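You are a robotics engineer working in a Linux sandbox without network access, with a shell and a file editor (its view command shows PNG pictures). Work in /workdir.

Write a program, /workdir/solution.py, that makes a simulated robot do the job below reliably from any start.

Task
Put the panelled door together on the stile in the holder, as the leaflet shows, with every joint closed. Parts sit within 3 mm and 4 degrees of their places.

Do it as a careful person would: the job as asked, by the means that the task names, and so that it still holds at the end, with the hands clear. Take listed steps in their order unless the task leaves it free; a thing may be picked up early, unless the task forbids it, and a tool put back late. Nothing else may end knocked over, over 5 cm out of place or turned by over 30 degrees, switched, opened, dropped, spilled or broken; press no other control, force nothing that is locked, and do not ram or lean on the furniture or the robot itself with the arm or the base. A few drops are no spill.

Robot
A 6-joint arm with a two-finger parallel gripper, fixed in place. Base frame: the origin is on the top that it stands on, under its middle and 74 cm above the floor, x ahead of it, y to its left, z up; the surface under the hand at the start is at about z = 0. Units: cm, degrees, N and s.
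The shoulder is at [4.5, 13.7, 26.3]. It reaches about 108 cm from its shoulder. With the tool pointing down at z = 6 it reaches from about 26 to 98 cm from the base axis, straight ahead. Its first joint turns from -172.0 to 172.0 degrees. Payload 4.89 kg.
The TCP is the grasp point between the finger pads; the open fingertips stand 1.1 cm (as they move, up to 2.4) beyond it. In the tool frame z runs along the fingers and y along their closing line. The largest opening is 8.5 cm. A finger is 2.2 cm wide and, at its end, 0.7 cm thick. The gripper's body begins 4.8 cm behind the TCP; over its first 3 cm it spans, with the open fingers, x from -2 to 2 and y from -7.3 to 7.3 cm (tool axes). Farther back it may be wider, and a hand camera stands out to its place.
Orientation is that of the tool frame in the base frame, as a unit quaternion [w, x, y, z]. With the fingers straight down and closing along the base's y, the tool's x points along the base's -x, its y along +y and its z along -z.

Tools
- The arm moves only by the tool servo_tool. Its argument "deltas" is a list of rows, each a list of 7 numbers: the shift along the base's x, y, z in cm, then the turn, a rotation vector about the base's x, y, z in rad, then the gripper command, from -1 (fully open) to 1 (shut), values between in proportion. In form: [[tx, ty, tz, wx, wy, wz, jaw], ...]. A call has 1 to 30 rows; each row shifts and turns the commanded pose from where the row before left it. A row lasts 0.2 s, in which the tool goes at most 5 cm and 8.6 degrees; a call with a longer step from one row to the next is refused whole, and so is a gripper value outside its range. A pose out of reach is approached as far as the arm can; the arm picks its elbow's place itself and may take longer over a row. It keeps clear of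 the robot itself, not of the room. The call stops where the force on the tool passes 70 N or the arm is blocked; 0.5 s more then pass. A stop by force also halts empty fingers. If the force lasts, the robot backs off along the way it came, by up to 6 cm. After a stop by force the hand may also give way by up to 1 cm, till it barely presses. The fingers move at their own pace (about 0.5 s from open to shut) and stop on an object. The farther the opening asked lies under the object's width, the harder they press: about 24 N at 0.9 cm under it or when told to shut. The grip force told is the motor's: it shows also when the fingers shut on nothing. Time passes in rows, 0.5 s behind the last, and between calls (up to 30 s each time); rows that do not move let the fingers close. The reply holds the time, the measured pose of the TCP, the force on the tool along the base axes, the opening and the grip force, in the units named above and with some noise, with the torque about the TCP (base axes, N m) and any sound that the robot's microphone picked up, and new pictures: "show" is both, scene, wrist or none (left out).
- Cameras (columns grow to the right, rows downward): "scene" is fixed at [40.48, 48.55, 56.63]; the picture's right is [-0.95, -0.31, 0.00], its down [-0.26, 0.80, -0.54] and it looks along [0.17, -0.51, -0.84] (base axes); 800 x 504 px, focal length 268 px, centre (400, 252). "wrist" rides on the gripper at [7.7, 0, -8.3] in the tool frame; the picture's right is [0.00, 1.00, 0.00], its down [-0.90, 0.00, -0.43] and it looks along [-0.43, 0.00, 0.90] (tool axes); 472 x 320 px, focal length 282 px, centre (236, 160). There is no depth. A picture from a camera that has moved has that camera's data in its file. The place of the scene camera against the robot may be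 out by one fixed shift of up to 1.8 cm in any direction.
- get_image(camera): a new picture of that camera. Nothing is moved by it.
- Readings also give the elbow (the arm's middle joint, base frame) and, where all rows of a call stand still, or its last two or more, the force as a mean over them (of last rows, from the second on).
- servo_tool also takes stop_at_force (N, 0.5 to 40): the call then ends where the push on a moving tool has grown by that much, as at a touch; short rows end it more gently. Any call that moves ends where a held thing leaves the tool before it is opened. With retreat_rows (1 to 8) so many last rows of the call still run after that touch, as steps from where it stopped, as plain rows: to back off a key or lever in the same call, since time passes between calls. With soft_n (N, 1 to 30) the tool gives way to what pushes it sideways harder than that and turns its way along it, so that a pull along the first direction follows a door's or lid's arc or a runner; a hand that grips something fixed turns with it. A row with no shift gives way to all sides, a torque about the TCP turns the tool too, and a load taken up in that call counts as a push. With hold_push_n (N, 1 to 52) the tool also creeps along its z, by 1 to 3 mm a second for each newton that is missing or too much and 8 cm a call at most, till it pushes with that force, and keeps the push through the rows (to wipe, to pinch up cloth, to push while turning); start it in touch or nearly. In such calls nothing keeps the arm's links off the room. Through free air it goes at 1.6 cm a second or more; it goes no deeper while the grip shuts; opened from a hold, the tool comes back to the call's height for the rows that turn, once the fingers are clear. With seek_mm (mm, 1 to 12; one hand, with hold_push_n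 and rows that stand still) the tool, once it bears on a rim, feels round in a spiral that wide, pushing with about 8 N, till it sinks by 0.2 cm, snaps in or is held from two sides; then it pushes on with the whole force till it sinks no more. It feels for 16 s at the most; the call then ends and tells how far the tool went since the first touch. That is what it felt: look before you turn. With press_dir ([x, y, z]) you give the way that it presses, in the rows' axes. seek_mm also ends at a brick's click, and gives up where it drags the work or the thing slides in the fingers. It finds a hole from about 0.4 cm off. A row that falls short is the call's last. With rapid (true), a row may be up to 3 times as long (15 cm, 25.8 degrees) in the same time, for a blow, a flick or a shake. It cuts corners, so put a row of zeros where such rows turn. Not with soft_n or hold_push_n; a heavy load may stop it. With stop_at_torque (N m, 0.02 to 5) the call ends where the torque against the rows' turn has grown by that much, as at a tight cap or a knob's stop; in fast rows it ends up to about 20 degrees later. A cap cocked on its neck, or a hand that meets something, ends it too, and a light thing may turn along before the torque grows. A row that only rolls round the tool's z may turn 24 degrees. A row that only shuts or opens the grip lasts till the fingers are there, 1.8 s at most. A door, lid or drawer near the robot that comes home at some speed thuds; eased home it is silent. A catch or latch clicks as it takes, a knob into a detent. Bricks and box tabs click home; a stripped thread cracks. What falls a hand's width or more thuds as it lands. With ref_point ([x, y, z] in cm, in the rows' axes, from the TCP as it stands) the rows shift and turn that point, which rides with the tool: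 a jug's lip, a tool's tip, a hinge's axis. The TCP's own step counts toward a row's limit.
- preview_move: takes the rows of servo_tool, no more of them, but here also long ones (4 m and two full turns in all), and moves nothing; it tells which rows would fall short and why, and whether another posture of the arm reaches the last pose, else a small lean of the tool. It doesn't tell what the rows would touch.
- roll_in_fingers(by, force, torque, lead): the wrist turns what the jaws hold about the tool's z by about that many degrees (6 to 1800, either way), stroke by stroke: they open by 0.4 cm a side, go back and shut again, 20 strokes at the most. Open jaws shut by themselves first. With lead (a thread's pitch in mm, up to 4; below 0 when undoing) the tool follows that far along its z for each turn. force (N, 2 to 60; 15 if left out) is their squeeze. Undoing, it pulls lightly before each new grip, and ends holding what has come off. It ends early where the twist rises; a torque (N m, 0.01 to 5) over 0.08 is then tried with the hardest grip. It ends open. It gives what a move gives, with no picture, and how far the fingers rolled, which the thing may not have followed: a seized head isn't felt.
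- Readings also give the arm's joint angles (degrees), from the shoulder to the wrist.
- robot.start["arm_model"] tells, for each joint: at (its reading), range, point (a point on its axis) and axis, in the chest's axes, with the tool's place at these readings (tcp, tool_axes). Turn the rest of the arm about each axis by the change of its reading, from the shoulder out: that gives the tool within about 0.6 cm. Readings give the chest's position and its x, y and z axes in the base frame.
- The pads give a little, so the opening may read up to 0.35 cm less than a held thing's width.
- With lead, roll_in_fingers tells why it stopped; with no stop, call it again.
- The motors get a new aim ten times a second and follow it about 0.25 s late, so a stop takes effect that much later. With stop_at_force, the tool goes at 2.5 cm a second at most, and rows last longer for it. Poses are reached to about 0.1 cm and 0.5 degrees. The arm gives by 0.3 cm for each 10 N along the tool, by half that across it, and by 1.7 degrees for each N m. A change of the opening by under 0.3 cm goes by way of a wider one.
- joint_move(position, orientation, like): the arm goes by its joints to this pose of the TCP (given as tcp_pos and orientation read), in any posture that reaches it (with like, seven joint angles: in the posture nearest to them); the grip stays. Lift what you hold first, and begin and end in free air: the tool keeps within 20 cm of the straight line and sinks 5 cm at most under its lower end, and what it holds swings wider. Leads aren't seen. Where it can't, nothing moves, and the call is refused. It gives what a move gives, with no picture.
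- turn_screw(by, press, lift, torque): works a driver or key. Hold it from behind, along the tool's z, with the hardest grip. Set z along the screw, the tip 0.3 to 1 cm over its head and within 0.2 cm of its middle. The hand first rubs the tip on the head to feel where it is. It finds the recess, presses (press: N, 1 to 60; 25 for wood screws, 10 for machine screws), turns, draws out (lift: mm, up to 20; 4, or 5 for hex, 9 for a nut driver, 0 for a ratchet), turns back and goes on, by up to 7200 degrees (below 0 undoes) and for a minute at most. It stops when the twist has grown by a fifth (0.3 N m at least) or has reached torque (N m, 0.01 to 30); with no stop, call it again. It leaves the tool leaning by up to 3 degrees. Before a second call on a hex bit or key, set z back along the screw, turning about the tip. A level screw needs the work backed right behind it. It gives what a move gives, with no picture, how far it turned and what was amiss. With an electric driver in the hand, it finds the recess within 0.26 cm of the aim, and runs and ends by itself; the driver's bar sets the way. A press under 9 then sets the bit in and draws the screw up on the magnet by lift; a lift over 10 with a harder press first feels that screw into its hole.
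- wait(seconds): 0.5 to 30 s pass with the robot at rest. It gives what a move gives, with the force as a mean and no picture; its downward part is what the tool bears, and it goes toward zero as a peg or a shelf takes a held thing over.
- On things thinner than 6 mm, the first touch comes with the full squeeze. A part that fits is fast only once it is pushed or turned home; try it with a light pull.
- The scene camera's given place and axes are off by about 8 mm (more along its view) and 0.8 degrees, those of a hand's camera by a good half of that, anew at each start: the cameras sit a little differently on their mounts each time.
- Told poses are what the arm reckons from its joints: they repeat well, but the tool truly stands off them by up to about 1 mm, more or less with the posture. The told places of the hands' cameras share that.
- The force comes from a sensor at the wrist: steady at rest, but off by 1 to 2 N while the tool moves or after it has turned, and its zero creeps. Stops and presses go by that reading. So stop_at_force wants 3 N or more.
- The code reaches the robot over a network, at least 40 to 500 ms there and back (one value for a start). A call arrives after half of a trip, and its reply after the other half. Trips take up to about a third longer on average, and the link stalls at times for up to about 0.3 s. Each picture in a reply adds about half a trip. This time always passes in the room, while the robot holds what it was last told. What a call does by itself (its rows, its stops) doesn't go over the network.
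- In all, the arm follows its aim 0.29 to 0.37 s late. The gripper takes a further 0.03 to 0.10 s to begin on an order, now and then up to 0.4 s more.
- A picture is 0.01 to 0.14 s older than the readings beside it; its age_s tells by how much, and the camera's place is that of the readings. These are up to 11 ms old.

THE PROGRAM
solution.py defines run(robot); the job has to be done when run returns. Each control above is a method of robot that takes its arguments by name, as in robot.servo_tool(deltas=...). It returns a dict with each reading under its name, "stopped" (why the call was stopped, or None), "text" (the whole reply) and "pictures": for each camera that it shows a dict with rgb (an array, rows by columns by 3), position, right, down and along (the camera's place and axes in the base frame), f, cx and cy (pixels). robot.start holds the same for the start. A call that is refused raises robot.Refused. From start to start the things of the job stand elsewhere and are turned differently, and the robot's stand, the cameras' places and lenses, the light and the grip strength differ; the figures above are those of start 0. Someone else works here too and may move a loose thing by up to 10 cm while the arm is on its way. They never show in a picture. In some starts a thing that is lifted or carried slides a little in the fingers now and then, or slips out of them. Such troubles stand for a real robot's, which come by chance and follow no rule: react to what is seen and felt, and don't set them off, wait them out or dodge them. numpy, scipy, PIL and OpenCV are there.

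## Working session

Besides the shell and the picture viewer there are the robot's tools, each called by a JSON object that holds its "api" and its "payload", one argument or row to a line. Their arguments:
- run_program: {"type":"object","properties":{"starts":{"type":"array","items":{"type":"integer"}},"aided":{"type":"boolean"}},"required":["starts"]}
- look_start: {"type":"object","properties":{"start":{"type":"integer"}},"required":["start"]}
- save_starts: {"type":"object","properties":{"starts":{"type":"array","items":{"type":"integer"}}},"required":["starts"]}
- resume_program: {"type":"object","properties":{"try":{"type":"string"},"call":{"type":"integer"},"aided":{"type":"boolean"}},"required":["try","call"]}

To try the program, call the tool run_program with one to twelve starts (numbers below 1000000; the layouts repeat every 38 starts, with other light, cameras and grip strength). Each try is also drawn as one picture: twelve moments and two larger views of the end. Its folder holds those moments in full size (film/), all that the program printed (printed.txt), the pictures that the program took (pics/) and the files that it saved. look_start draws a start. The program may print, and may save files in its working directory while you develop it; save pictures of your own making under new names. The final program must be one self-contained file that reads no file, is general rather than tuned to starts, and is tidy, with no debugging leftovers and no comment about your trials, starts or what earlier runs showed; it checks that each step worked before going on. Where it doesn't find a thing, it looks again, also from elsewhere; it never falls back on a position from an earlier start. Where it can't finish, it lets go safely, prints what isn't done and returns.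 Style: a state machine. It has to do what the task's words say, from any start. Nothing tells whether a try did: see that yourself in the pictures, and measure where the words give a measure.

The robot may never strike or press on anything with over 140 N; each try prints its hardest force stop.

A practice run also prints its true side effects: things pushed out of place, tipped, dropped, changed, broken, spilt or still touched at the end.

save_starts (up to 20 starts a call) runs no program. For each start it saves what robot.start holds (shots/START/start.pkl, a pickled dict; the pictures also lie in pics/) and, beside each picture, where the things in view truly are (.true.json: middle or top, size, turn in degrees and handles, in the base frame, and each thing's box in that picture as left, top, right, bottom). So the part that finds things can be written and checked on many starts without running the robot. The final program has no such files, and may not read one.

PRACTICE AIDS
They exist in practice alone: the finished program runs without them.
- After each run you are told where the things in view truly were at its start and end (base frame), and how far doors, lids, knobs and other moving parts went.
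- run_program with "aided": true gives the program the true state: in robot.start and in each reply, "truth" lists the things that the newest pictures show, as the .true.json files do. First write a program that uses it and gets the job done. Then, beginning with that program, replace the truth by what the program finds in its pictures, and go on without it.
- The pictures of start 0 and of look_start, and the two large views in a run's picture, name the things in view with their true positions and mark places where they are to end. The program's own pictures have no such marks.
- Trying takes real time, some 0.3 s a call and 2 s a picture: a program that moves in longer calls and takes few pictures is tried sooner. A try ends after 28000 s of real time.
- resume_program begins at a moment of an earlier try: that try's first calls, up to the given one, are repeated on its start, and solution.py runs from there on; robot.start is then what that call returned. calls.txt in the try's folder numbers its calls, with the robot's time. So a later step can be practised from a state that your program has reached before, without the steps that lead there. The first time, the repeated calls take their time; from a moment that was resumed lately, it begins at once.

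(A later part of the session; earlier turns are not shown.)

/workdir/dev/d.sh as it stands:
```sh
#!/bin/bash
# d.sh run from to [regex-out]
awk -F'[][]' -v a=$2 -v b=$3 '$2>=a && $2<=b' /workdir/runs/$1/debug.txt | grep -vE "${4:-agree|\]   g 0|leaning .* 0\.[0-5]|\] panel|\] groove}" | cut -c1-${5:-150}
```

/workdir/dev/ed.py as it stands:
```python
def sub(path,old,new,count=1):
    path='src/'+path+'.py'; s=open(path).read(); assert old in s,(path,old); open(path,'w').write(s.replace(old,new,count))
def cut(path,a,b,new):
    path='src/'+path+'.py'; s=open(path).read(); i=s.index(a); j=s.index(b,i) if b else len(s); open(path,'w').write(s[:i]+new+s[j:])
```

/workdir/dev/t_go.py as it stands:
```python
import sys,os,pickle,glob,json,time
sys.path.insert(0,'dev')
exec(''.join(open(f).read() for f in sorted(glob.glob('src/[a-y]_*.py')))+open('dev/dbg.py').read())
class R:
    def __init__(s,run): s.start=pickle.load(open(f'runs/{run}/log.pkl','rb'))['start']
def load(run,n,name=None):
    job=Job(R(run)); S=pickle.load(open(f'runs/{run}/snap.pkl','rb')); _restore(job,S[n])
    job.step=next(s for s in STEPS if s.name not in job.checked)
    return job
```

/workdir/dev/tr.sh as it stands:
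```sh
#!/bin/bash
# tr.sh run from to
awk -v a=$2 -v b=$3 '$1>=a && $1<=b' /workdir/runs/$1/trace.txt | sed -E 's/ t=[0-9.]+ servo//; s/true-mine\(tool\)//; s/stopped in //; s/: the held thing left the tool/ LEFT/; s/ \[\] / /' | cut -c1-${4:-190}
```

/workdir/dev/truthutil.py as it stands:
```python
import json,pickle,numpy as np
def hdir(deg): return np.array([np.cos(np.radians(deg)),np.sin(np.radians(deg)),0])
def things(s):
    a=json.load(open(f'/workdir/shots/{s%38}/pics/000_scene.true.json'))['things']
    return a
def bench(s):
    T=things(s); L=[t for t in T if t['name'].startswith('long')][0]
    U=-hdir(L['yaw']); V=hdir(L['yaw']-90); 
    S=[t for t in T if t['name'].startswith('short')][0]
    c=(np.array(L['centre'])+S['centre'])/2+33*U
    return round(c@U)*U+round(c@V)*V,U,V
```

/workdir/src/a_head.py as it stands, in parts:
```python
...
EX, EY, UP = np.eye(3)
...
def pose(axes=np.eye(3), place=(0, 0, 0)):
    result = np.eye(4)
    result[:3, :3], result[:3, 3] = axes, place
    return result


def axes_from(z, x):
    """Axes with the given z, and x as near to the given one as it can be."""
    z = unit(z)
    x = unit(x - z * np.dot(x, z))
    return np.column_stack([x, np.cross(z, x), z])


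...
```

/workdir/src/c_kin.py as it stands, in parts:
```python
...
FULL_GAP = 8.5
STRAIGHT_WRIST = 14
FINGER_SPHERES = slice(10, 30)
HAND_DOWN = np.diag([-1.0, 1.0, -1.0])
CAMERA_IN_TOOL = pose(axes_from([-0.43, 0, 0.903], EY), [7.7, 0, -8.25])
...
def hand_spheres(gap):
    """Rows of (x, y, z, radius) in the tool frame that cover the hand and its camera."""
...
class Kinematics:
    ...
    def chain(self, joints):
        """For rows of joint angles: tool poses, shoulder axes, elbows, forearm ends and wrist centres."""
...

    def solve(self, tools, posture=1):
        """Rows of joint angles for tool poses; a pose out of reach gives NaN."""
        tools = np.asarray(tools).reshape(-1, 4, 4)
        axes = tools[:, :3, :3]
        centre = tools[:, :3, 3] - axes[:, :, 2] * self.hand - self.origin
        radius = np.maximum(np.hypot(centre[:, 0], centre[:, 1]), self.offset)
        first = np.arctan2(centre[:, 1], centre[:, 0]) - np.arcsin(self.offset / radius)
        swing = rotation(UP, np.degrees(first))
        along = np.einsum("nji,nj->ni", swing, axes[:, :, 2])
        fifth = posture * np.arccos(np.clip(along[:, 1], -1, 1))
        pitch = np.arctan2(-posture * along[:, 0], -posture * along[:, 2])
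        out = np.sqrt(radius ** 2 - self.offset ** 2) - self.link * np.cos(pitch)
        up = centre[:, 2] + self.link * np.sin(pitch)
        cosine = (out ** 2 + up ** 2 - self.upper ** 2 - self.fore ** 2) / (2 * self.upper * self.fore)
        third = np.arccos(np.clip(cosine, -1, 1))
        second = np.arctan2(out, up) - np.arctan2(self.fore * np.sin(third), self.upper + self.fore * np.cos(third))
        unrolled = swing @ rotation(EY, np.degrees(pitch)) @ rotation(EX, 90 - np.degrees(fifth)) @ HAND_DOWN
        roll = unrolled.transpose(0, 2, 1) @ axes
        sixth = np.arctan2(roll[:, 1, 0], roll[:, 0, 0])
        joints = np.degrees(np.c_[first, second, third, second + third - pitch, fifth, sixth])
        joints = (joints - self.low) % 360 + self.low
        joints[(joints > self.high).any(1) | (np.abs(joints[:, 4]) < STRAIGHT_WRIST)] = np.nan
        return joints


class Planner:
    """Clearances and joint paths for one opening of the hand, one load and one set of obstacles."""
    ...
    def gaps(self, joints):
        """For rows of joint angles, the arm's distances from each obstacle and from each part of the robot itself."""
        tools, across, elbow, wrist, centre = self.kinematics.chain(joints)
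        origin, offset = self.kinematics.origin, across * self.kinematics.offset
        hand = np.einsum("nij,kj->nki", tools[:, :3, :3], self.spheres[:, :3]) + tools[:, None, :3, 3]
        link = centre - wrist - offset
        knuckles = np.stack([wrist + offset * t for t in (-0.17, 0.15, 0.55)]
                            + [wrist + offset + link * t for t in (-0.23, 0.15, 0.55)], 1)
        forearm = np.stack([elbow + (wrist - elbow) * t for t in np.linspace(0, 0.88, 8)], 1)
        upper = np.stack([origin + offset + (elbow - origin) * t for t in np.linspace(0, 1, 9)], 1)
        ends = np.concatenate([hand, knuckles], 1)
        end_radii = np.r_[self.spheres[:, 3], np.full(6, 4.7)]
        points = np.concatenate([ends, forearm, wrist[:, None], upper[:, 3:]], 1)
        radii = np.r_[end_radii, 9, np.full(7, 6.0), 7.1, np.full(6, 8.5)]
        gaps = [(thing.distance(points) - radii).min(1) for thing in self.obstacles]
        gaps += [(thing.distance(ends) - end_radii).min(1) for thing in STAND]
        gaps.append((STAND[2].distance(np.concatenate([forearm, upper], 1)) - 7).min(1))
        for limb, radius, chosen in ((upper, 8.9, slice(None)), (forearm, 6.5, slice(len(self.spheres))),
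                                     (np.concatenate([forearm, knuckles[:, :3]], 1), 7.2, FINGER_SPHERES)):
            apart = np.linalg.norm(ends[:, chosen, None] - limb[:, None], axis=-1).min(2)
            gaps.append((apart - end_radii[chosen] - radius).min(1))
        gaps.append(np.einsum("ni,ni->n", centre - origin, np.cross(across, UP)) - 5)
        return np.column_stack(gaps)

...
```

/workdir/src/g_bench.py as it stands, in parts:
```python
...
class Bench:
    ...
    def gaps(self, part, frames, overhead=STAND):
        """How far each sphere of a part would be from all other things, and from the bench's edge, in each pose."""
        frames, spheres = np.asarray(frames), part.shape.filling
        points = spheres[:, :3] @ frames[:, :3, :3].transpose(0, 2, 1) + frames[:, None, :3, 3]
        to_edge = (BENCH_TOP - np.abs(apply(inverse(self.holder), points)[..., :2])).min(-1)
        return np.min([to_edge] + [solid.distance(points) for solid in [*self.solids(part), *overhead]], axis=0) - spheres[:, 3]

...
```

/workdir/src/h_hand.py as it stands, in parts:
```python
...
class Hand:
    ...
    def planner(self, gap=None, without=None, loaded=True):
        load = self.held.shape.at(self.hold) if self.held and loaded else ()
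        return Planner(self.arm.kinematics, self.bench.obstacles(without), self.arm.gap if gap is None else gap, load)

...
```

```bash
cd /workdir && dev/d.sh 067_start121 457 660 '\]   g 0|look at|groove|mortise' 170; dev/tr.sh 067_start121 610 628 330; head -5 runs/067_start121/calls.txt; sed -n '612,622p' runs/067_start121/calls.txt | cut -c1-300
```

```text
[457] EVENT ['stopped in row 10: the held thing left the tool']
[457] TROUBLE the stile slipped out of the fingers
[457] == recover closing stile
[459] == survey closing stile
[468] parts ('stile', [15.9, 35.9, 0.9])
[468] == choose closing stile
[468] == press end rail by the long panel
[474] press 0 0.04 0.0
[475] == accept end rail by the long panel
[475] == choose end rail by the long panel
[475] == press end rail by the short panel
[480] press 0 -0.01 0.0
[481] == accept end rail by the short panel
[481] == choose end rail by the short panel
[481] == press middle rail
[486] press 0 0.01 0.0
[487] == accept middle rail
[487] == choose middle rail
[492] == take closing stile 11.02 1.0 -1.0 [0.26,-0.97,-0.0]
[501] gripped 4.0
[503] == join closing stile
[508] hover 0 off [-2.14,0.68,3.58] [-0.01,-4.1,0.13] true [-2.09,0.85,3.56] 176
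[514]   g 1 5 0.4 -2.6 [-2.12,0.71,3.07] [0.14,-3.91,0.18]
[515] crept 5 off [-2.12,0.7,3.16] [0.12,-4.2,0.13] true [-2.09,0.85,3.16] 176
[520]   g 1 3 0.5 -1.9 [-2.12,0.7,3.09] [-0.13,-4.0,0.13]
[525]   g 1 3 0.4 -1.9 [-2.16,0.62,3.09] [-0.13,-4.0,0.13]
[530]   g 1 3 0.5 -1.6 [-2.14,0.49,3.1] [-0.2,-3.95,0.2]
[535]   g 1 3 0.4 -1.9 [-2.17,0.26,3.09] [-0.21,-3.84,0.18]
[539]   g 1 2 0.3 -1.1 [-2.16,0.14,3.14] [-0.1,-4.23,0.13]
[547] felt in 5 off [-2.12,0.01,2.68] [-0.03,-4.39,0.18] true [-2.1,0.15,2.66] 176
[552]   g 1 4 0.3 -1.8 [-2.13,-0.01,2.27] [-0.13,-4.0,0.13]
[553] crept 4 off [-2.12,-0.02,2.38] [-0.09,-4.34,0.24] true [-2.1,0.15,2.36] 176
[576]   g 1 21 0.0 -2.0 [0.3,0.05,2.49] [-0.07,-4.05,-0.16]
[577] crept 21 off [0.25,-0.03,2.52] [-0.04,-4.28,0.07] true [0.3,0.14,2.46] 176
[582]   g 1 4 1.0 2.1 [0.23,0.04,2.39] [-0.15,-3.37,-0.16]
[586]   g 1 2 0.4 1.1 [0.28,0.19,2.43] [-0.16,-3.77,0.36]
[600] felt in 2 off [0.39,-0.16,1.9] [0,-1.85,-0.74] true [0.4,0.04,1.86] 178
[612] felt in 0 off [0.44,-0.15,1.48] [0.13,-0.1,-0.74] true [0.5,0.04,1.46] 180
[615] TROUBLE the arm does not reach its pose
[615] == recover closing stile
[617] == survey closing stile
[619] TROUBLE stopped in row 2: the force on the tool passed its limit at 122 N (the readings are from after the stop); the commanded pose is now the measured one
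[619] == recover closing stile
[619] == survey closing stile
[644] leaning stile 6 0.2 [37.1,51.82,0.27] [0.09,0.93,-0.36] 4
[644] leaning stile 6 0.12 [36.19,50,3.42] [0.04,0.06,1.0] 8
[644] leaning stile 6 0.24 [36.8,49.54,3.27] [0.16,0.25,-0.96] 4
[644] leaning stile 6 0.19 [37.88,43.49,-1.64] [0.04,0.97,-0.25] 4
[644] leaning stile 6 0.2 [32.07,42.91,5.0] [-0.05,0.02,1.0] 8
[644] leaning stile 6 0.42 [31.99,42.94,4.82] [-0.04,-0.08,-1.0] 4
[644] leaning stile 6 0.18 [38.17,45.87,-2.46] [0,0.99,-0.17] 4
[644] leaning stile 7 0.84 [28.1,44.61,0.65] [0.07,1.0,-0.06] 2
[644] leaning stile 6 0.14 [36.17,40.25,3.27] [-0.01,0.81,-0.58] 4
[644] leaning stile 7 0.85 [28.35,39.4,0.2] [-0.01,0.93,0.36] 1
[644] leaning stile 6 0.09 [36.13,48.45,3.51] [0.06,0.08,0.99] 8
[644] leaning stile 6 0.23 [36.59,49.48,3.31] [0.17,0.15,-0.97] 4
[644] leaning stile 6 0.22 [38.06,37.67,-2.02] [0.01,0.98,-0.21] 4
[644] leaning stile 7 0.23 [27.4,44.49,0.78] [0,-0.1,1.0] 8
[644] leaning stile 7 0.45 [27.16,44.51,0.7] [0,-0.02,-1.0] 4
[644] leaning stile 6 0.24 [31.75,39.65,7.57] [-0.15,-0.05,0.99] 8
[644] leaning stile 6 0.45 [30.98,39.5,8.49] [-0.21,0.36,-0.91] 3
[644] leaning stile 5 0.11 [31.53,51.73,10.5] [-0.33,-0.03,0.94] 8
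[644] leaning stile 5 0.3 [30.3,52.84,6.26] [-0.22,0.02,-0.98] 3
[644] leaning stile 6 0.16 [36.95,48.92,0.99] [0.04,0.87,-0.49] 4
[644] leaning stile 6 0.12 [36.7,38.08,2.71] [0,-0.03,1.0] 8
[644] leaning stile 6 0.16 [37.38,37.59,2.55] [0.04,0.34,-0.94] 4
[644] leaning stile 7 0.24 [27.17,39.47,0.69] [0,0.02,1.0] 8
[644] leaning stile 7 0.4 [27.19,39.4,0.79] [0,0.01,-1.0] 4
[644] leaning stile 6 0.08 [26.26,35.87,0.56] [0,0.4,0.91] 8
[644] leaning stile 6 0.24 [27.57,35.27,0.02] [-0.09,0.24,-0.97] 3
[644] leaning stile 7 0.22 [27.71,44.47,1.01] [-0.01,-0.25,0.97] 8
[644] leaning stile 7 0.46 [27.27,44.5,0.75] [0,0.04,-1.0] 4
[644] leaning stile 6 0.07 [25.01,21.63,2.02] [0.1,0.27,0.96] 6
[644] leaning stile 6 0.11 [27.08,21.42,-1.44] [0.39,0.18,-0.9] 3
[644] parts
[644] == choose closing stile
[644] == feel_for_part closing stile
[650] press 0 0.04 0.0
[651] == press closing stile
[656] press 3.5 0.03 0.0
610 4 p=[27.57,44.63,20.78] F=[-7.8,1.1,6.5] M=[-0.31,1.15,-0.67] g=4.0/35.6  =[-0.12,0.07,-0.09] y-90.0 t179 z[18.5,22.9]
611 4 p=[27.65,44.67,20.69] F=[-7.6,1.0,6.2] M=[-0.26,1.15,-0.63] g=4.0/35.3  =[-0.1,-0.02,-0.18] y-90.0 t180 z[18.6,22.7]
612 4 p=[27.64,44.66,20.63] F=[-7.7,1.2,6.8] M=[-0.32,1.2,-0.66] g=4.0/35.9  =[-0.11,0.02,-0.16] y-90.0 t180 z[18.5,22.6]
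613 5 p=[27.65,44.7,20.87] F=[-7.5,2.2,9.3] M=[-0.27,1.0,-0.66] g=4.51/0.0  
614 24 p=[24.03,44.69,20.8] F=[-7.5,1.6,7.9] M=[-0.27,1.11,-0.63] g=4.51/0.0  
615 2 p=[22.34,44.24,20.8] F=[-7.4,1.6,7.9] M=[-0.27,1.1,-0.65] g=4.51/0.1 ["out of reach,approached as far as the arm can: row 2 (row 2: the arm would meet the robot's body; short by 1.2 cm and 0.0 degrees)"] 
616 4 p=[22.34,44.24,20.8] F=[-7.5,1.7,7.9] M=[-0.28,1.1,-0.67] g=5.51/0.0  
617 6 p=[22.2,44.2,20.81] F=[-7.3,1.8,8.3] M=[-0.29,1.13,-0.66] g=5.55/0.0 ["out of reach,approached as far as the arm can: row 1 (row 1: the arm would meet the robot's body; short by 0.9 cm and 0.0 degrees)"] 
618 4 p=[27.21,55.61,11.41] F=[39.1,82.1,-12.1] M=[-4.57,1.94,-8.43] g=7.47/0.0 ['stops so far: 1,the hardest at 378 N','row 1: the force on the tool passed its limit at 378 N (the readings are from after the stop)'] 
619 30 p=[28.32,61.56,10.1] F=[-10.5,1.3,1.8] M=[-0.09,0.64,-0.09] g=7.96/1.7 ['stops so far: 2,the hardest at 378 N','row 2: the force on the tool passed its limit at 122 N (the readings are from after the stop)'] 
620 30 p=[27.89,59.66,11.53] F=[-1.3,18.9,2.7] M=[-1.19,1.03,-2.03] g=8.44/0.0 ['out of reach,approached as far as the arm can: row 1 (row 1: joint 5 at its end (1 is at the shoulder); short by 1.2 cm and 2.0 degrees)','stops so far: 2,the hardest at 378 N'] 
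621 30 p=[-35.98,43.65,44.38] F=[-3.7,4.2,6.0] M=[0.11,-0.85,0.51] g=8.51/0.1 ['stops so far: 2,the hardest at 378 N'] 
622 30 p=[7.86,43.92,33.51] F=[2.4,1.9,-2.6] M=[-0.26,0.31,0.07] g=8.51/0.1 ['stops so far: 2,the hardest at 378 N'] 
623 12 p=[26.22,40.3,39.34] F=[2.8,2.3,-2.5] M=[-0.28,0.21,-0.11] g=8.51/0.1 ['stops so far: 2,the hardest at 378 N'] 
624 get_image {'camera': 'wrist'}
625 10 p=[20.55,66.48,39.97] F=[3.4,1.2,-2.8] M=[-0.09,0.33,0.07] g=8.51/0.1 ['stops so far: 2,the hardest at 378 N'] 
626 get_image {'camera': 'wrist'}
627 10 p=[14.23,43.91,44.22] F=[2.4,2.8,-1.9] M=[-0.4,0.19,-0.2] g=8.51/0.0 ['stops so far: 2,the hardest at 378 N'] 
628 get_image {'camera': 'wrist'}
1 1.2 s servo_tool
2 1.5 s get_image
3 4.6 s servo_tool
4 4.9 s get_image
5 9.0 s servo_tool
612 1272.5 s servo_tool
613 1274.3 s servo_tool
614 1280.0 s servo_tool
615 1281.2 s servo_tool
616 1283.0 s servo_tool
617 1284.1 s servo_tool
618 1286.2 s servo_tool
619 1290.0 s servo_tool
620 1292.5 s servo_tool
621 1299.9 s servo_tool
622 1306.9 s servo_tool
```

```bash
cd /workdir && grep -h "out of reach" runs/0[3-6][0-9]_start*/trace.txt | grep -oE "\(row [0-9]+: [^;]*" | sed -E 's/row [0-9]+: //' | sort | uniq -c; grep -H "out of reach" runs/0[4-6][0-9]_start*/trace.txt | sed -E 's/F=.*out of reach,approached as far as the arm can//; s/runs.//; s/.trace.txt//' | cut -c1-200 | tail -40
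```

```text
      2 (joint 3 at its end (1 is at the shoulder)
      1 (joint 5 at its end (1 is at the shoulder)
      2 (the arm can't take that pose from this posture
     42 (the arm would meet the robot's body
040_start18:860 t=1938.1 servo 3 [] p=[46.51,7.77,30.34] : row 1 (row 1: the arm would meet the robot's body; short by 3.2 cm and 3.0 degrees)"] true-mine(tool)=[-14.13,-0.2,-5.95] y-145.0 t170 z[22.7
040_start18:862 t=1942.0 servo 3 [] p=[46.52,7.78,30.72] : row 2 (row 2: the arm would meet the robot's body; short by 0.3 cm and 0.0 degrees)"] true-mine(tool)=[-14.15,-0.28,-5.95] y-145.0 t170 z[23.
040_start18:864 t=1945.7 servo 3 [] p=[46.52,7.78,30.72] : row 1 (row 1: the arm would meet the robot's body; short by 0.3 cm and 0.0 degrees)"] true-mine(tool)=[-14.15,-0.28,-5.95] y-145.0 t170 z[23.
040_start18:866 t=1949.4 servo 3 [] p=[46.52,7.78,30.72] : row 1 (row 1: the arm would meet the robot's body; short by 0.3 cm and 0.0 degrees)"] true-mine(tool)=[-14.15,-0.28,-5.95] y-145.0 t170 z[23.
040_start18:868 t=1953.0 servo 3 [] p=[46.52,7.78,30.72] : row 1 (row 1: the arm would meet the robot's body; short by 0.3 cm and 0.0 degrees)"] true-mine(tool)=[-14.15,-0.28,-5.95] y-145.0 t170 z[23.
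040_start18:870 t=1956.9 servo 3 [] p=[46.52,7.78,30.72] : row 1 (row 1: the arm would meet the robot's body; short by 0.3 cm and 0.0 degrees)"] true-mine(tool)=[-14.15,-0.28,-5.95] y-145.0 t170 z[23.
040_start18:872 t=1960.6 servo 3 [] p=[46.52,7.78,30.72] : row 1 (row 1: the arm would meet the robot's body; short by 0.3 cm and 0.0 degrees)"] true-mine(tool)=[-14.15,-0.28,-5.95] y-145.0 t170 z[23.
040_start18:877 t=1981.0 servo 5 [] p=[46.3,7.96,9.51] : row 1 (row 1: the arm would meet the robot's body; short by 0.8 cm and 0.0 degrees)"] 
040_start22:155 t=351.9 servo 17 [] p=[71.26,-29.96,10.11] : row 16 (row 16: the arm would meet the robot's body; short by 1.0 cm and 2.0 degrees)"] 
040_start22:156 t=353.0 servo 2 [] p=[71.26,-30.0,10.12] : row 1 (row 1: the arm would meet the robot's body; short by 0.9 cm and 2.0 degrees)"] 
040_start22:157 t=354.1 servo 2 [] p=[71.26,-30.0,10.12] : row 1 (row 1: the arm would meet the robot's body; short by 0.9 cm and 2.0 degrees)"] 
040_start22:170 t=390.6 servo 27 [] p=[86.44,-20.37,11.91] : row 25 (row 25: the arm would meet the robot's body; short by 1.5 cm and 1.0 degrees)"] 
040_start22:171 t=391.7 servo 2 [] p=[86.43,-20.41,11.94] : row 1 (row 1: the arm would meet the robot's body; short by 2.9 cm and 1.0 degrees)"] 
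040_start22:172 t=392.8 servo 2 [] p=[86.43,-20.41,11.94] : row 1 (row 1: the arm would meet the robot's body; short by 2.9 cm and 1.0 degrees)"] 
043_start18:155 t=432.7 servo 11 [] p=[31.72,6.53,18.54] : row 10 (row 10: the arm would meet the robot's body; short by 1.0 cm and 1.0 degrees)"] 
043_start18:156 t=433.9 servo 2 [] p=[31.57,6.51,18.54] : row 1 (row 1: the arm would meet the robot's body; short by 0.8 cm and 2.0 degrees)"] 
043_start18:157 t=435.1 servo 2 [] p=[31.6,6.51,18.54] : row 1 (row 1: the arm would meet the robot's body; short by 0.7 cm and 1.0 degrees)"] 
043_start18:159 t=438.1 servo 5 [] p=[31.6,6.53,19.03] : row 1 (row 1: the arm would meet the robot's body; short by 0.7 cm and 0.0 degrees)"] 
043_start18:161 t=441.2 servo 5 [] p=[31.6,6.53,19.03] : row 1 (row 1: the arm would meet the robot's body; short by 1.2 cm and 0.0 degrees)"] 
043_start18:163 t=444.3 servo 5 [] p=[31.6,6.53,19.03] : row 1 (row 1: the arm would meet the robot's body; short by 1.2 cm and 0.0 degrees)"] 
043_start18:165 t=447.4 servo 5 [] p=[31.6,6.53,19.02] : row 1 (row 1: the arm would meet the robot's body; short by 1.2 cm and 0.0 degrees)"] 
043_start22:93 t=251.1 servo 30 [] p=[49.52,-18.84,29.15] : row 12 (row 12: the arm can't take that pose from this posture; short by 1.6 cm and 6.0 degrees)"] 
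043_start22:281 t=705.6 servo 17 [] p=[71.25,-29.84,10.08] : row 16 (row 16: the arm would meet the robot's body; short by 0.8 cm and 2.0 degrees)"] 
043_start22:282 t=706.7 servo 2 [] p=[71.25,-29.84,10.09] : row 1 (row 1: the arm would meet the robot's body; short by 0.8 cm and 2.0 degrees)"] 
043_start22:283 t=707.8 servo 2 [] p=[71.25,-29.84,10.09] : row 1 (row 1: the arm would meet the robot's body; short by 0.8 cm and 2.0 degrees)"] 
043_start22:296 t=743.1 servo 27 [] p=[86.57,-20.11,11.57] : row 25 (row 25: the arm would meet the robot's body; short by 1.2 cm and 1.0 degrees)"] 
043_start22:297 t=744.2 servo 2 [] p=[86.56,-20.15,11.58] : row 1 (row 1: the arm would meet the robot's body; short by 2.4 cm and 1.0 degrees)"] 
043_start22:298 t=745.3 servo 2 [] p=[86.56,-20.15,11.57] : row 1 (row 1: the arm would meet the robot's body; short by 2.5 cm and 1.0 degrees)"] 
043_start22:311 t=781.8 servo 22 [] p=[70.23,-31.11,13.08] : row 20 (row 20: the arm would meet the robot's body; short by 2.7 cm and 1.0 degrees)"] 
043_start22:312 t=782.9 servo 2 [] p=[70.22,-31.13,13.11] : row 1 (row 1: the arm would meet the robot's body; short by 4.1 cm and 2.0 degrees)"] 
043_start22:313 t=784.0 servo 2 [] p=[70.22,-31.13,13.11] : row 1 (row 1: the arm would meet the robot's body; short by 4.1 cm and 2.0 degrees)"] 
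064_start575:631 t=1484.6 servo 8 [] p=[26.51,-10.91,19.95] : row 3 (row 3: the arm would meet the robot's body; short by 1.2 cm and 3.0 degrees)"] true-mine(tool)=[-3.92,0.32,2.15] y-110.0 t48 z[5.8,
064_start575:632 t=1485.8 servo 7 [] p=[26.51,-10.9,19.93] : row 1 (row 1: the arm would meet the robot's body; short by 0.5 cm and 1.0 degrees)"] true-mine(tool)=[-3.98,0.36,2.13] y-110.0 t48 z[5.8,2
064_start575:633 t=1487.0 servo 7 [] p=[26.51,-10.9,19.93] : row 1 (row 1: the arm would meet the robot's body; short by 0.6 cm and 2.0 degrees)"] true-mine(tool)=[-3.98,0.36,2.13] y-110.0 t48 z[5.8,2
064_start575:635 t=1490.2 servo 7 [] p=[26.46,-10.81,20.01] : row 1 (row 1: the arm would meet the robot's body; short by 0.7 cm and 0.0 degrees)"] 
067_start121:615 t=1281.2 servo 2 [] p=[22.34,44.24,20.8] : row 2 (row 2: the arm would meet the robot's body; short by 1.2 cm and 0.0 degrees)"] 
067_start121:617 t=1284.1 servo 6 [] p=[22.2,44.2,20.81] : row 1 (row 1: the arm would meet the robot's body; short by 0.9 cm and 0.0 degrees)"] 
067_start121:620 t=1292.5 servo 30 [] p=[27.89,59.66,11.53] : row 1 (row 1: joint 5 at its end (1 is at the shoulder); short by 1.2 cm and 2.0 degrees)','stops so far: 2,the hardest at 378 N'] 
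067_start129:295 t=703.7 servo 8 [] p=[19.35,84.19,7.76] : row 8 (row 8: joint 3 at its end (1 is at the shoulder); short by 1.0 cm and 0.0 degrees)'] 
067_start129:297 t=707.0 servo 6 [] p=[18.62,84.3,8.36] : row 2 (row 2: joint 3 at its end (1 is at the shoulder); short by 1.1 cm and 0.0 degrees)'] 
```

```bash
cd /workdir && cat dev/t_self3.py | head -50; cat dev/x_self.py | head -50; python3 - <<'E'
exec(open('dev/t_go.py').read())
job=load('067_start121',615); h=job.hand; K=h.arm.kinematics; b=job.bench
print(K.origin,K.upper,K.fore,K.link,K.offset,K.hand)
z=b.holder[:3,:3]@[0.26,-0.97,0]
for s in (1,-1):
  for p in ([27.65,44.7,20.87],[24.03,44.69,20.8],[22.2,44.2,20.8]):
    T=pose(axes_from(z,s*np.cross(UP,z)),p); P=h.planner(5.5)
    j=K.solve(T,-1); print(s,j.round(0), None if np.isnan(j[0,0]) else P.gaps(j)[0,-8:].round(1), K.solve(T,1).round(0))
E
```

```text
exec(open('dev/t_self2.py').read().split("go,gb=")[0])
n1=n2=0
for f in glob.glob('runs/012_*/prev.pkl'):
    for Q,t in pickle.load(open(f,'rb')):
        m=re.search(r'\(row (\d+): ',t); n=int(m.group(1)) if m else 31
        g=groups(Q); d=g['el','post']
        if d[:n].min()<-6 and n1<3: n1+=1; print(n,d.round().astype(int).tolist(),Q[[8,min(n,30)]].round().tolist(),t[:60])
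        if n<31 and n2<6 and min(v[n] for v in g.values())>2.5 : n2+=1; print('  ',n,Q[n].round(),sorted((round(v[n],1).item(),x) for x,v in g.items())[:2],t[t.find('short by'):][:40])
def run(robot):
    import re
    b=Bench(); hand=Hand(robot,b); arm=hand.arm; K=arm.kinematics; out=[]
    q0=np.array([10,20,70,70,120,90.]); print(arm.follow([arm.joints,q0],4),arm.joints)
    q0=arm.joints
    for gap in (8.5,4,0):
        arm.open_to(gap)
        for q4 in (10,25,45,80,140):
            for q6 in range(10,151,10):
                mid=np.array([*q0[:3],q4,118 if q4<30 else 143,q6]); end=mid.copy(); end[4]=169
                Q=np.vstack([np.linspace(q0,mid,5),np.linspace(mid,end,27)[1:]]); T=K.chain(Q)[0]
                r=robot.preview_move(deltas=[[*step_between(a,b).tolist(),arm.jaw] for a,b in zip(T,T[1:])])
                out.append((gap,Q,r['text']))
    _pk.dump(out,open('prev.pkl','wb'))
[ 5.99  0.   26.31] 42.501209696061615 39.20310426095465 9.997125616414097 13.401062164703047 24.20201013359438
1 [[  72.   24.  128.   61. -147.  -90.]] [20.7 22.6 46.5 10.1 16.5  5.6  2.  30.9] [[ 72.  56. 123. 269. 147.  90.]]
1 [[  78.   24.  127.   61. -152.  -90.]] [20.6 22.7 45.9  8.8 16.7  5.1  0.7 31.3] [[ 78.  56. 122. 269. 152.  90.]]
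1 [[  80.   24.  127.   61. -155.  -90.]] [20.2 22.5 45.2  8.2 16.6  4.9  0.  31.1] [[ 80.  56. 123. 269. 155.  90.]]
-1 [[  72.   24.  128.   61. -147.   90.]] [19.7 22.6 46.5 10.1 16.5  5.   2.  30.9] [[ 72.  56. 123. 269. 147. -90.]]
-1 [[  78.   24.  127.   61. -152.   90.]] [19.1 22.7 45.9  8.8 16.7  4.7  0.7 31.3] [[ 78.  56. 122. 269. 152. -90.]]
-1 [[  80.   24.  127.   61. -155.   90.]] [18.6 22.5 45.2  8.2 16.6  4.7  0.  31.1] [[ 80.  56. 123. 269. 155. -90.]]
```

View /workdir/runs/067_start121/film.png

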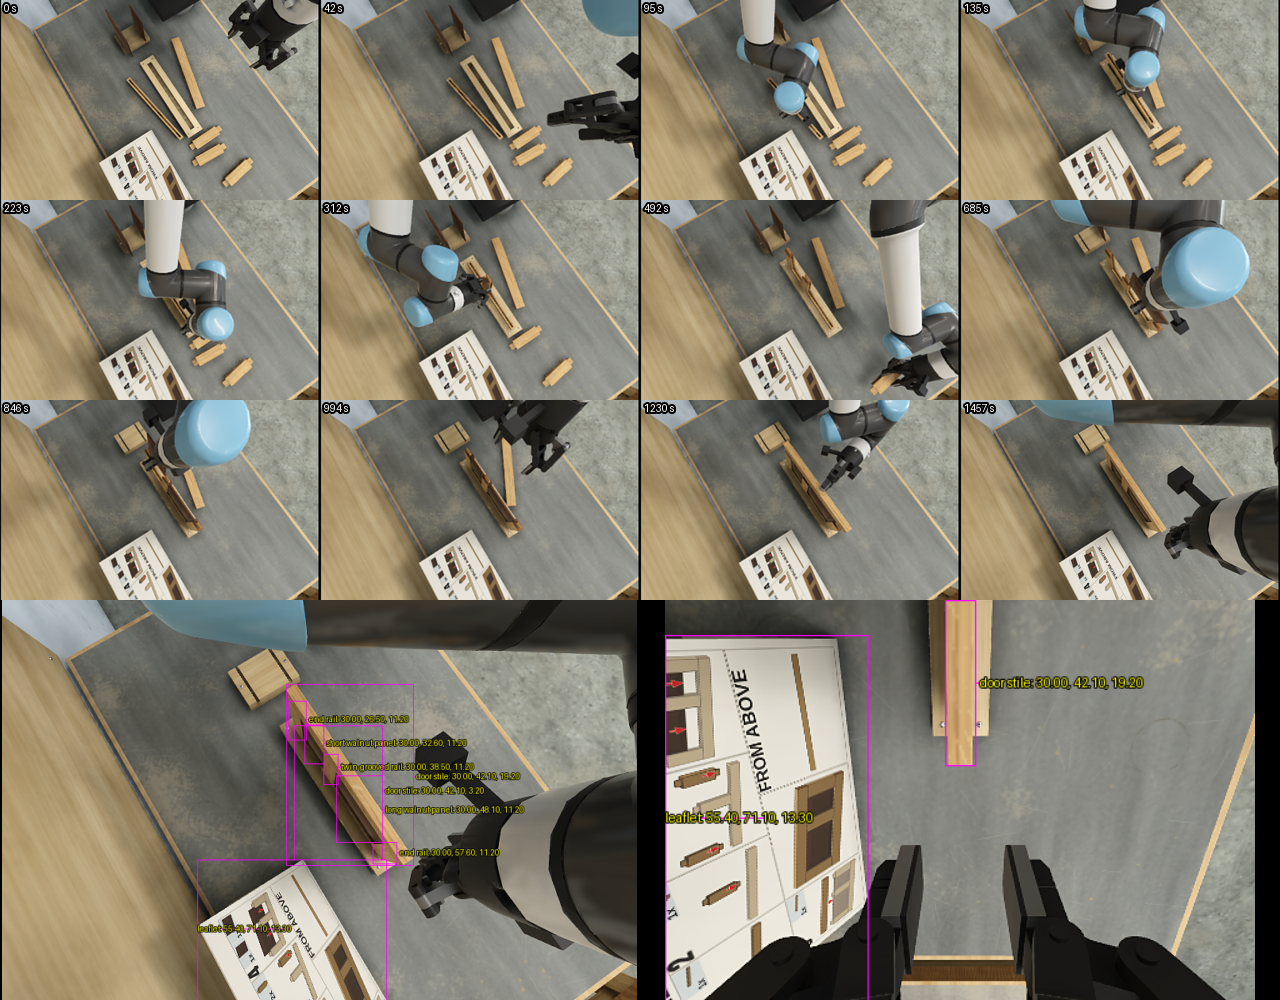

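```bash
cd /workdir && cat dev/plans.sh dev/t_plan.py dev/t_dead.py; python3 - <<'E'
exec(open('dev/t_go.py').read())
job=load('067_start121',615); h=job.hand; K=h.arm.kinematics
print(K.low,K.high)
for q4 in (20,61,120,200,269):
  for q6 in (0,45,90):
    print(q4,q6,[[round(float(Planner(K,[],g).gaps([[80,24,127,q4,q5,q6]])[0,-2]),1) for g in (0,3,5.5,8.5)] for q5 in (-155,150,160,168)])
E
```

```text
#!/bin/bash
cd /workdir; python3 dev/t_plan.py $(seq 0 18) > /tmp/p1.txt & python3 dev/t_plan.py $(seq 19 37) > /tmp/p2.txt; wait; cat /tmp/p1.txt /tmp/p2.txt > /tmp/p_now.txt; diff /tmp/p_before.txt /tmp/p_now.txt | grep '^>'
import sys,os,pickle,glob,json,time
sys.path.insert(0,'dev')
exec(''.join(open(f).read() for f in sorted(glob.glob('src/[a-y]_*.py')))+open('dev/dbg.py').read())
import truthutil as tu
def allthings(s):
    T=tu.things(s); W=json.load(open(f'/workdir/shots/{s%38}/pics/000_wrist.true.json'))['things']
    for w in W:
        if not any(np.allclose(w['centre'],t['centre'],atol=.3) for t in T): T.append(w)
    return T
class R:
    def __init__(s,n): s.start=pickle.load(open(f'shots/{n}/start.pkl','rb'))
def setup(s):
    c,U,V=tu.bench(s); b=Bench(); b.holder=pose(np.c_[U,V,UP],c); b.surveyed=True
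    b.rack=b.holder@pose(place=[-33,0,0]); D=shifted(b.holder@HALF_TURN['z'],SEAT*UP)
    for t in allthings(s):
        Z=rotation(UP,t['yaw']); n=t['name']
        if n=='leaflet': b.leaflet=pose(Z,[*t['centre'][:2],0])
        elif 'rail' in n: b.loose.append(Part(RAIL,pose(Z@FLAT,t['centre']),read=True,grooves={1:True,-1:'twin' in n}))
        elif 'panel' in n: b.loose.append(Part(LONG_PANEL if 'long' in n else SHORT_PANEL,pose(Z,t['centre'])))
        elif t['centre'][2]>3: b.fitted['first stile']=Part(STILE,D)
        else:
            P=pose(Z@(FLAT if t['tilt']>45 else np.eye(3)),t['centre'])
            if t['tilt']>45 and P[:3,2]@V<0: P=P@HALF_TURN['x']
            b.loose.append(Part(STILE,P))
    if b.leaflet is None: b.leaflet=b.holder@pose(rotation(UP,180),[24,-25,0])
    return b,Hand(R(s),b),D
def mkjob(s):
    b,hand,D=setup(s); job=Job(R(s)); vars(job.bench).update(vars(b)); return job,D
if __name__=='__main__':
  for s in map(int,sys.argv[1:]) if sys.argv[1:] else range(38):
   for flip in (0,1):
    job,D=mkjob(s); b=job.bench; out=[]; t0=time.time(); K=job.hand.arm.kinematics
    for p in b.loose:
        if flip and p.shape is RAIL: p.pose=p.pose@HALF_TURN['y']
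    for st in STEPS:
        if st.name in b.fitted: continue
        job.step=st
        c=[p for p in b.loose if p.shape is st.shape and (st.shape is not RAIL or p.grooves[-1]==(st.name=='middle rail'))]
        if st.shape is STILE: c=sorted(c,key=lambda p:p.lies_flat)[:1]
        if not c: out.append('?'); continue
        if flip and st.shape is not RAIL: b.loose.remove(c[0]); b.fitted[st.name]=Part(st.shape,job.goals[0]); continue
        o=[(p,job.plan_for(p)) for p in c]
        p,pl=min(o,key=lambda x:x[1].cost if x[1] else 999)
        b.loose.remove(p)
        if pl:
            T=pl.goal@pl.grasp.pose; z=T[:3,2]@b.holder[:3,:3]
            P=Planner(K,b.obstacles(),pl.grasp.width,p.shape.at(inverse(pl.grasp.pose)))
            a=K.solve(shifted(p.pose@pl.grasp.pose,APPROACH*UP),pl.taking)[0]; e=K.solve(shifted(T,st.method.stroke[0]*UP),pl.setting)[0]
            ok='' if P.path(a,e) is not None else '~' if P.path(a,e,0.8) is not None else '!!'
            out.append(f"{'t'*int(pl.taking<0)}{'s'*int(pl.setting<0)}{pl.cost:.0f}{ok}"+(f"@{pl.grasp.pose[0,3]:.0f}" if st is STEPS[-1] else ''))
        else: out.append('NONE')
        b.fitted[st.name]=Part(st.shape,job.goals[0])
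    print(*(['|'] if flip else [s,':']),*out,end='\n' if flip else ' ')
src=open('dev/t_plan.py').read().split("if __name__")[0]; exec(src)
def debug(*a): pass
def trial(seed):
    rng=np.random.default_rng(seed); s=int(rng.integers(38)); job,D=mkjob(s); b=job.bench; h=job.hand; k=int(rng.choice(KS))
    if k==0 and 'first stile' in b.fitted: k=6
    for i,st in enumerate(STEPS[:k+1]):
        job.step=st
        if st.name in b.fitted: b.door=D; job.checked.add(st.name); continue
        c=sorted([p for p in b.loose if p.shape is st.shape and (st.shape is not RAIL or p.grooves[-1]==(st.name=='middle rail'))],key=lambda p:p.lies_flat)
        if not c: return None
        part=c[0]; job.origins[st.name]=part.pose
        if i<k: b.loose.remove(part); b.fitted[st.name]=Part(st.shape,job.goals[0]); job.checked.add(st.name); b.door=D
    a,g=part.place.copy(),job.goals[0][:3,3]
    for _ in range(999):
        ax=FLAT@HALF_TURN[rng.choice(list('-xyz'))][:3,:3]
        if part.shape in LIES and rng.random()<0.35: ax=LIES[part.shape][1][2][0]@HALF_TURN[rng.choice(list('-xyz'))][:3,:3]
        part.pose=pose(rotation(UP,rng.uniform(0,360))@ax); part.pose=b.resting(part,a+(g-a)*rng.random()+rng.normal(0,12,3))
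        if b.room(part)>0.05: break
    first=f"{seed} L{s} {job.step.name[:20]} at {apply(inverse(b.holder),part.place).round()[:2]} r={np.linalg.norm(part.place):.0f} up={part.up}"; log=[]
    job.surveyor.read_rails=lambda:b.loose_of(RAIL); job.surveyor.look_in_rack=lambda *a:0; job.surveyor.read_stile=lambda p:setattr(p,'read',True)
    held=[None]
    h.take=lambda p,pl:held.__setitem__(0,p)
    def lay(g):
        p=held[0]; log.append('lay'); was=p.lies_flat
        if 0.5<abs(g[2,1])<0.9: g=max([g@pose(rotation(p.length,r)) for r in (45,-45)],key=lambda f:abs(f[2,1])); log.append('roll')
        p.pose=g; p.pose=b.resting(p,p.place)
    h.lay=lay; arm=h.arm; arm.open_to=h.go=h.touch=h.shift=arm.line=lambda *a,**k:0; arm.wipe=lambda *a:log.append('drag'); job.rescuer.scoop=lambda *a:0
    t=time.time()
    for n in range(5):
        try:
            st=job.choose()
            if st not in (job.take,job.join): st=st()
        except Trouble as e: return first+f" {log} TROUBLE {e}"
        if st in (job.take,job.join): return f"ok{n}"
    return first+f" {log} LOOP {time.time()-t:.0f}s"
KS=[int(c) for c in sys.argv[3]]
import multiprocessing as mp
with mp.Pool(2) as p:
    C=collections.Counter()
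    for r in p.imap_unordered(trial,range(int(sys.argv[1]),int(sys.argv[2]))):
        if r and r.startswith('ok'): C[r]+=1
        elif r: print(r,flush=True)
print(C)
[-168.8  -93.8   14.   -64.8 -168.8 -173.8] [168.8 110.8 162.8 271.8 168.8 173.8]
20 0 [[2.1, 1.9, 1.7, 1.3], [2.8, 2.5, 2.2, 1.7], [1.7, 1.6, 1.4, 1.1], [1.3, 1.4, 1.3, 1.3]]
20 45 [[3.4, 3.5, 3.5, 3.4], [1.1, 0.6, -0.1, -1.2], [-0.3, -1.0, -1.6, -2.6], [-1.0, -1.6, -2.1, -2.9]]
20 90 [[1.0, 0.5, 0.0, -0.7], [0.6, -0.1, -0.7, -1.8], [0.0, -0.7, -1.4, -2.5], [-1.3, -1.9, -2.6, -3.5]]
61 0 [[2.1, 1.9, 1.7, 1.3], [2.8, 2.5, 2.2, 1.7], [1.7, 1.6, 1.4, 1.1], [1.3, 1.4, 1.3, 1.3]]
61 45 [[3.4, 3.5, 3.5, 3.4], [1.2, 0.6, -0.1, -1.2], [-0.3, -1.0, -1.6, -2.6], [-1.0, -1.6, -2.1, -2.9]]
61 90 [[1.0, 0.5, 0.0, -0.7], [2.1, 1.7, 1.2, 0.5], [0.0, -0.5, -1.1, -1.9], [-1.3, -1.9, -2.6, -3.5]]
120 0 [[2.1, 1.9, 1.7, 1.3], [2.8, 2.5, 2.2, 1.7], [1.7, 1.6, 1.4, 1.1], [1.3, 1.4, 1.3, 1.3]]
120 45 [[3.4, 3.5, 3.5, 3.4], [1.2, 0.6, -0.1, -1.2], [-0.3, -1.0, -1.6, -2.6], [-1.0, -1.6, -2.1, -2.9]]
120 90 [[1.0, 0.5, 0.0, -0.7], [2.1, 1.7, 1.2, 0.5], [0.0, -0.5, -1.1, -1.9], [-1.3, -1.9, -2.6, -3.5]]
200 0 [[-3.2, -3.6, -3.9, -4.0], [2.8, 2.5, 2.2, 1.7], [1.7, 1.6, 1.4, 1.1], [1.3, 1.4, 1.3, 0.7]]
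200 45 [[-4.3, -5.0, -5.6, -6.3], [1.2, 0.6, -0.1, -1.2], [-0.3, -1.0, -1.6, -2.6], [-1.0, -1.6, -2.1, -2.9]]
200 90 [[-4.4, -4.9, -5.4, -6.2], [2.1, 1.7, 1.2, 0.5], [0.0, -0.5, -1.1, -1.9], [-1.3, -1.9, -2.6, -3.5]]
269 0 [[-2.5, -2.7, -3.2, -4.1], [-1.4, -1.7, -2.2, -3.3], [-3.0, -3.1, -3.5, -4.3], [-3.6, -3.5, -3.7, -4.1]]
269 45 [[-1.9, -2.3, -2.9, -3.9], [-0.6, -1.0, -1.6, -2.7], [-2.4, -2.6, -3.2, -4.3], [-3.2, -3.3, -3.7, -4.7]]
269 90 [[-0.8, -0.9, -1.1, -1.7], [0.7, 0.6, 0.3, -0.3], [-1.4, -1.5, -1.9, -2.5], [-2.8, -2.9, -3.3, -4.1]]
```

```bash
cd /workdir && cp -r src src_bak_067 && time dev/plans.sh >/dev/null; cp /tmp/p_now.txt /tmp/p_before.txt; python3 - <<'E'
exec(open('dev/ed.py').read())
sub('c_kin','''FINGER_SPHERES = slice(10, 30)
''','')
sub('c_kin','''        for limb, radius, chosen in ((upper, 8.9, slice(None)), (forearm, 6.5, slice(len(self.spheres))),
                                     (np.concatenate([forearm, knuckles[:, :3]], 1), 7.2, FINGER_SPHERES)):
''','''        for limb, radius, chosen in ((upper, 8.9, slice(None)), (forearm, 6.5, slice(len(self.spheres)))):
''')
sub('c_kin','''        gaps.append(np.einsum("ni,ni->n", centre - origin, np.cross(across, UP)) - 5)
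''','''        gaps.append(self.kinematics.finger_room(joints) - 0.8)
        gaps.append(np.einsum("ni,ni->n", centre - origin, np.cross(across, UP)) - 5)
''')
sub('c_kin','''    def solve(self, tools, posture=1):
''','''    def finger_room(self, joints):
        """For rows of joint angles, how far the fully open fingers keep off the forearm and the wrist.

        If the fingers open where there is no such room, the arm swings over to another posture by itself.
        """
        tools, across, elbow, wrist, _ = self.chain(joints)
        spheres = hand_spheres(FULL_GAP)[10:]
        fingers = np.einsum("nij,kj->nki", tools[:, :3, :3], spheres[:, :3]) + tools[:, None, :3, 3]
        limb = np.stack([elbow + (wrist - elbow) * t for t in np.linspace(0, 0.88, 8)]
                        + [wrist + across * self.offset * t for t in (-0.17, 0.15, 0.55)], 1)
        return (np.linalg.norm(fingers[:, :, None] - limb[:, None], axis=-1).min(2) - spheres[:, 3]).min(1) - 7.2

    def solve(self, tools, posture=1):
''')
E
dev/plans.sh > /dev/null; diff /tmp/p_before.txt /tmp/p_now.txt | grep '^[<>]' | sort -k2,2n -s
```

```text
< 0 : 1 8 1 2 t9 7@-3 | 1 8 1
> 0 : 1 8 1 2 t9 s16@-4 | 1 8 1
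< 1 : 0 1 8 1 1 t8 9@-4 | 1 8 2
> 1 : 0 1 8 1 1 t8 ts15@-2 | 1 8 2
< 2 : 1 5 4 1 2 8@-4 | 1 7 NONE
> 2 : 1 5 4 1 2 s10@-2 | 1 7 NONE
< 3 : NONE 1 6 5 1 2 8@-4 | 1 7 1
> 3 : NONE 1 s9 5 1 2 s10@-2 | 1 7 1
< 4 : 1 9 1 2 t9 7@-3 | 1 8 1
> 4 : 1 9 1 2 t9 ts16@-2 | 1 8 1
< 5 : 1 8 1 2 t9 7@-3 | 1 8 1
> 5 : 1 8 1 2 t9 s12@-2 | 1 8 1
< 6 : 1 8 1 1 t9 7@-3 | 1 s8 1
> 6 : 1 8 1 1 t9 s12@-2 | 1 s8 1
< 7 : 1 1 6 1 1 5 8@-3 | 1 5 1
> 7 : 1 1 6 1 1 5 s15@-4 | 1 5 1
< 8 : 0 1 8 1 2 t9 7@-3 | 1 8 1
> 8 : 0 1 8 1 2 t9 ts17@-2 | 1 8 1
< 9 : 0 1 4 1 1 4 8@-3 | 1 4 1
> 9 : 0 1 5 1 1 4 s15@-4 | 1 4 1
< 10 : 1 5 1 1 2 8@-4 | 1 7 1
> 10 : 1 5 1 1 2 s10@-2 | 1 7 1
< 11 : 4 1 1 1 1 t9 7@-3 | 1 1 1
> 11 : 4 1 1 1 1 t9 s12@-2 | 1 1 1
< 12 : 0 1 8 1 2 t9 7@-3 | 1 8 1
> 12 : 0 1 8 1 2 t9 s12@-2 | 1 8 1
< 13 : 1 8 1 1 t9 7@-3 | 1 s8 1
> 13 : 1 8 1 1 t9 s12@-2 | 1 s8 1
< 14 : 1 1 5 1 1 2 9@-4 | 1 7 1
> 14 : 1 1 5 1 1 2 s10@-2 | 1 7 1
< 15 : 0 1 8 1 1 t9 7@-3 | 1 s8 2
> 15 : 0 1 8 1 1 t9 s15@-4 | 1 s8 2
< 16 : 1 5 1 1 2 8@-4 | 1 6 1
> 16 : 1 5 1 1 2 s10@-2 | 1 6 1
< 17 : 1 1 1 1 2 8@-3 | 1 1 1
> 17 : 1 1 1 1 2 s12@-2 | 1 1 1
< 18 : NONE 1 8 1 1 t8 9@-4 | 1 8 1
> 18 : NONE 1 8 1 1 t8 ts15@-2 | 1 8 1
< 19 : NONE 1 1 1 2 7@-3 | NONE 1 1
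> 19 : NONE 1 1 1 2 s12@-2 | NONE 1 1
< 20 : 0 1 s9 1 1 t9 7@-3 | 1 8 2
> 20 : 0 1 s9 1 1 t9 s12@-2 | 1 8 2
< 21 : 1 8 1 1 t9 7@-3 | 1 8 1
> 21 : 1 8 1 1 t9 s12@-2 | 1 8 1
< 22 : 1 1 5 1 1 2 8@-4 | 1 7 1
> 22 : 1 1 5 1 1 2 s10@-2 | 1 7 1
< 23 : 1 6 2 1 2 9@-4 | 1 7 1
> 23 : 1 8 5 1 2 s10@-2 | 1 7 1
< 24 : 1 1 1 1 1 2 8@-3 | 1 1 1
> 24 : 1 1 1 1 1 2 s12@-2 | 1 1 1
< 25 : 0 1 s9 1 2 t9 7@-3 | 1 8 1
> 25 : 0 1 s9 1 2 t9 s12@-2 | 1 8 1
< 26 : 1 8 2 2 t9 7@-3 | 1 8 1
> 26 : 1 8 2 2 t9 ts17@-2 | 1 8 1
< 27 : 1 1 3 1 2 8@-3 | 1 1 4
> 27 : 1 1 3 1 2 s12@-2 | 1 1 4
< 28 : 1 1 1 1 1 t9 7@-3 | 1 1 1
> 28 : 1 1 1 1 1 t9 s12@-2 | 1 1 1
< 29 : 1 1 5 1 1 5 7@-3 | 1 5 1
> 29 : 1 1 5 1 1 5 s12@-2 | 1 5 1
< 30 : 1 1 6 1 1 2 8@-4 | 1 6 1
> 30 : 1 1 6 1 1 2 s10@-2 | 1 6 1
< 31 : 1 1 1 1 2 7@-3 | 1 1 1
> 31 : 1 1 1 1 2 s12@-2 | 1 1 1
< 32 : 1 6 1 1 2 s10@-2 | 1 7 1
> 32 : 1 7 1 1 2 s10@-2 | 1 7 1
< 33 : 1 9 3 1 t8 9@-4 | 1 8 1
> 33 : 1 9 3 1 t8 ts15@-2 | 1 8 1
< 35 : 2 8 1 1 t9 7@-3 | 2 8 1
> 35 : 2 8 1 1 t9 s15@-4 | 2 8 1
< 37 : 1 1 1 1 t9 7@-3 | 1 1 1
> 37 : 1 1 1 1 t9 s13@-2 | 1 1 1
real	0m45.966s
user	1m29.179s
sys	0m0.399s
```

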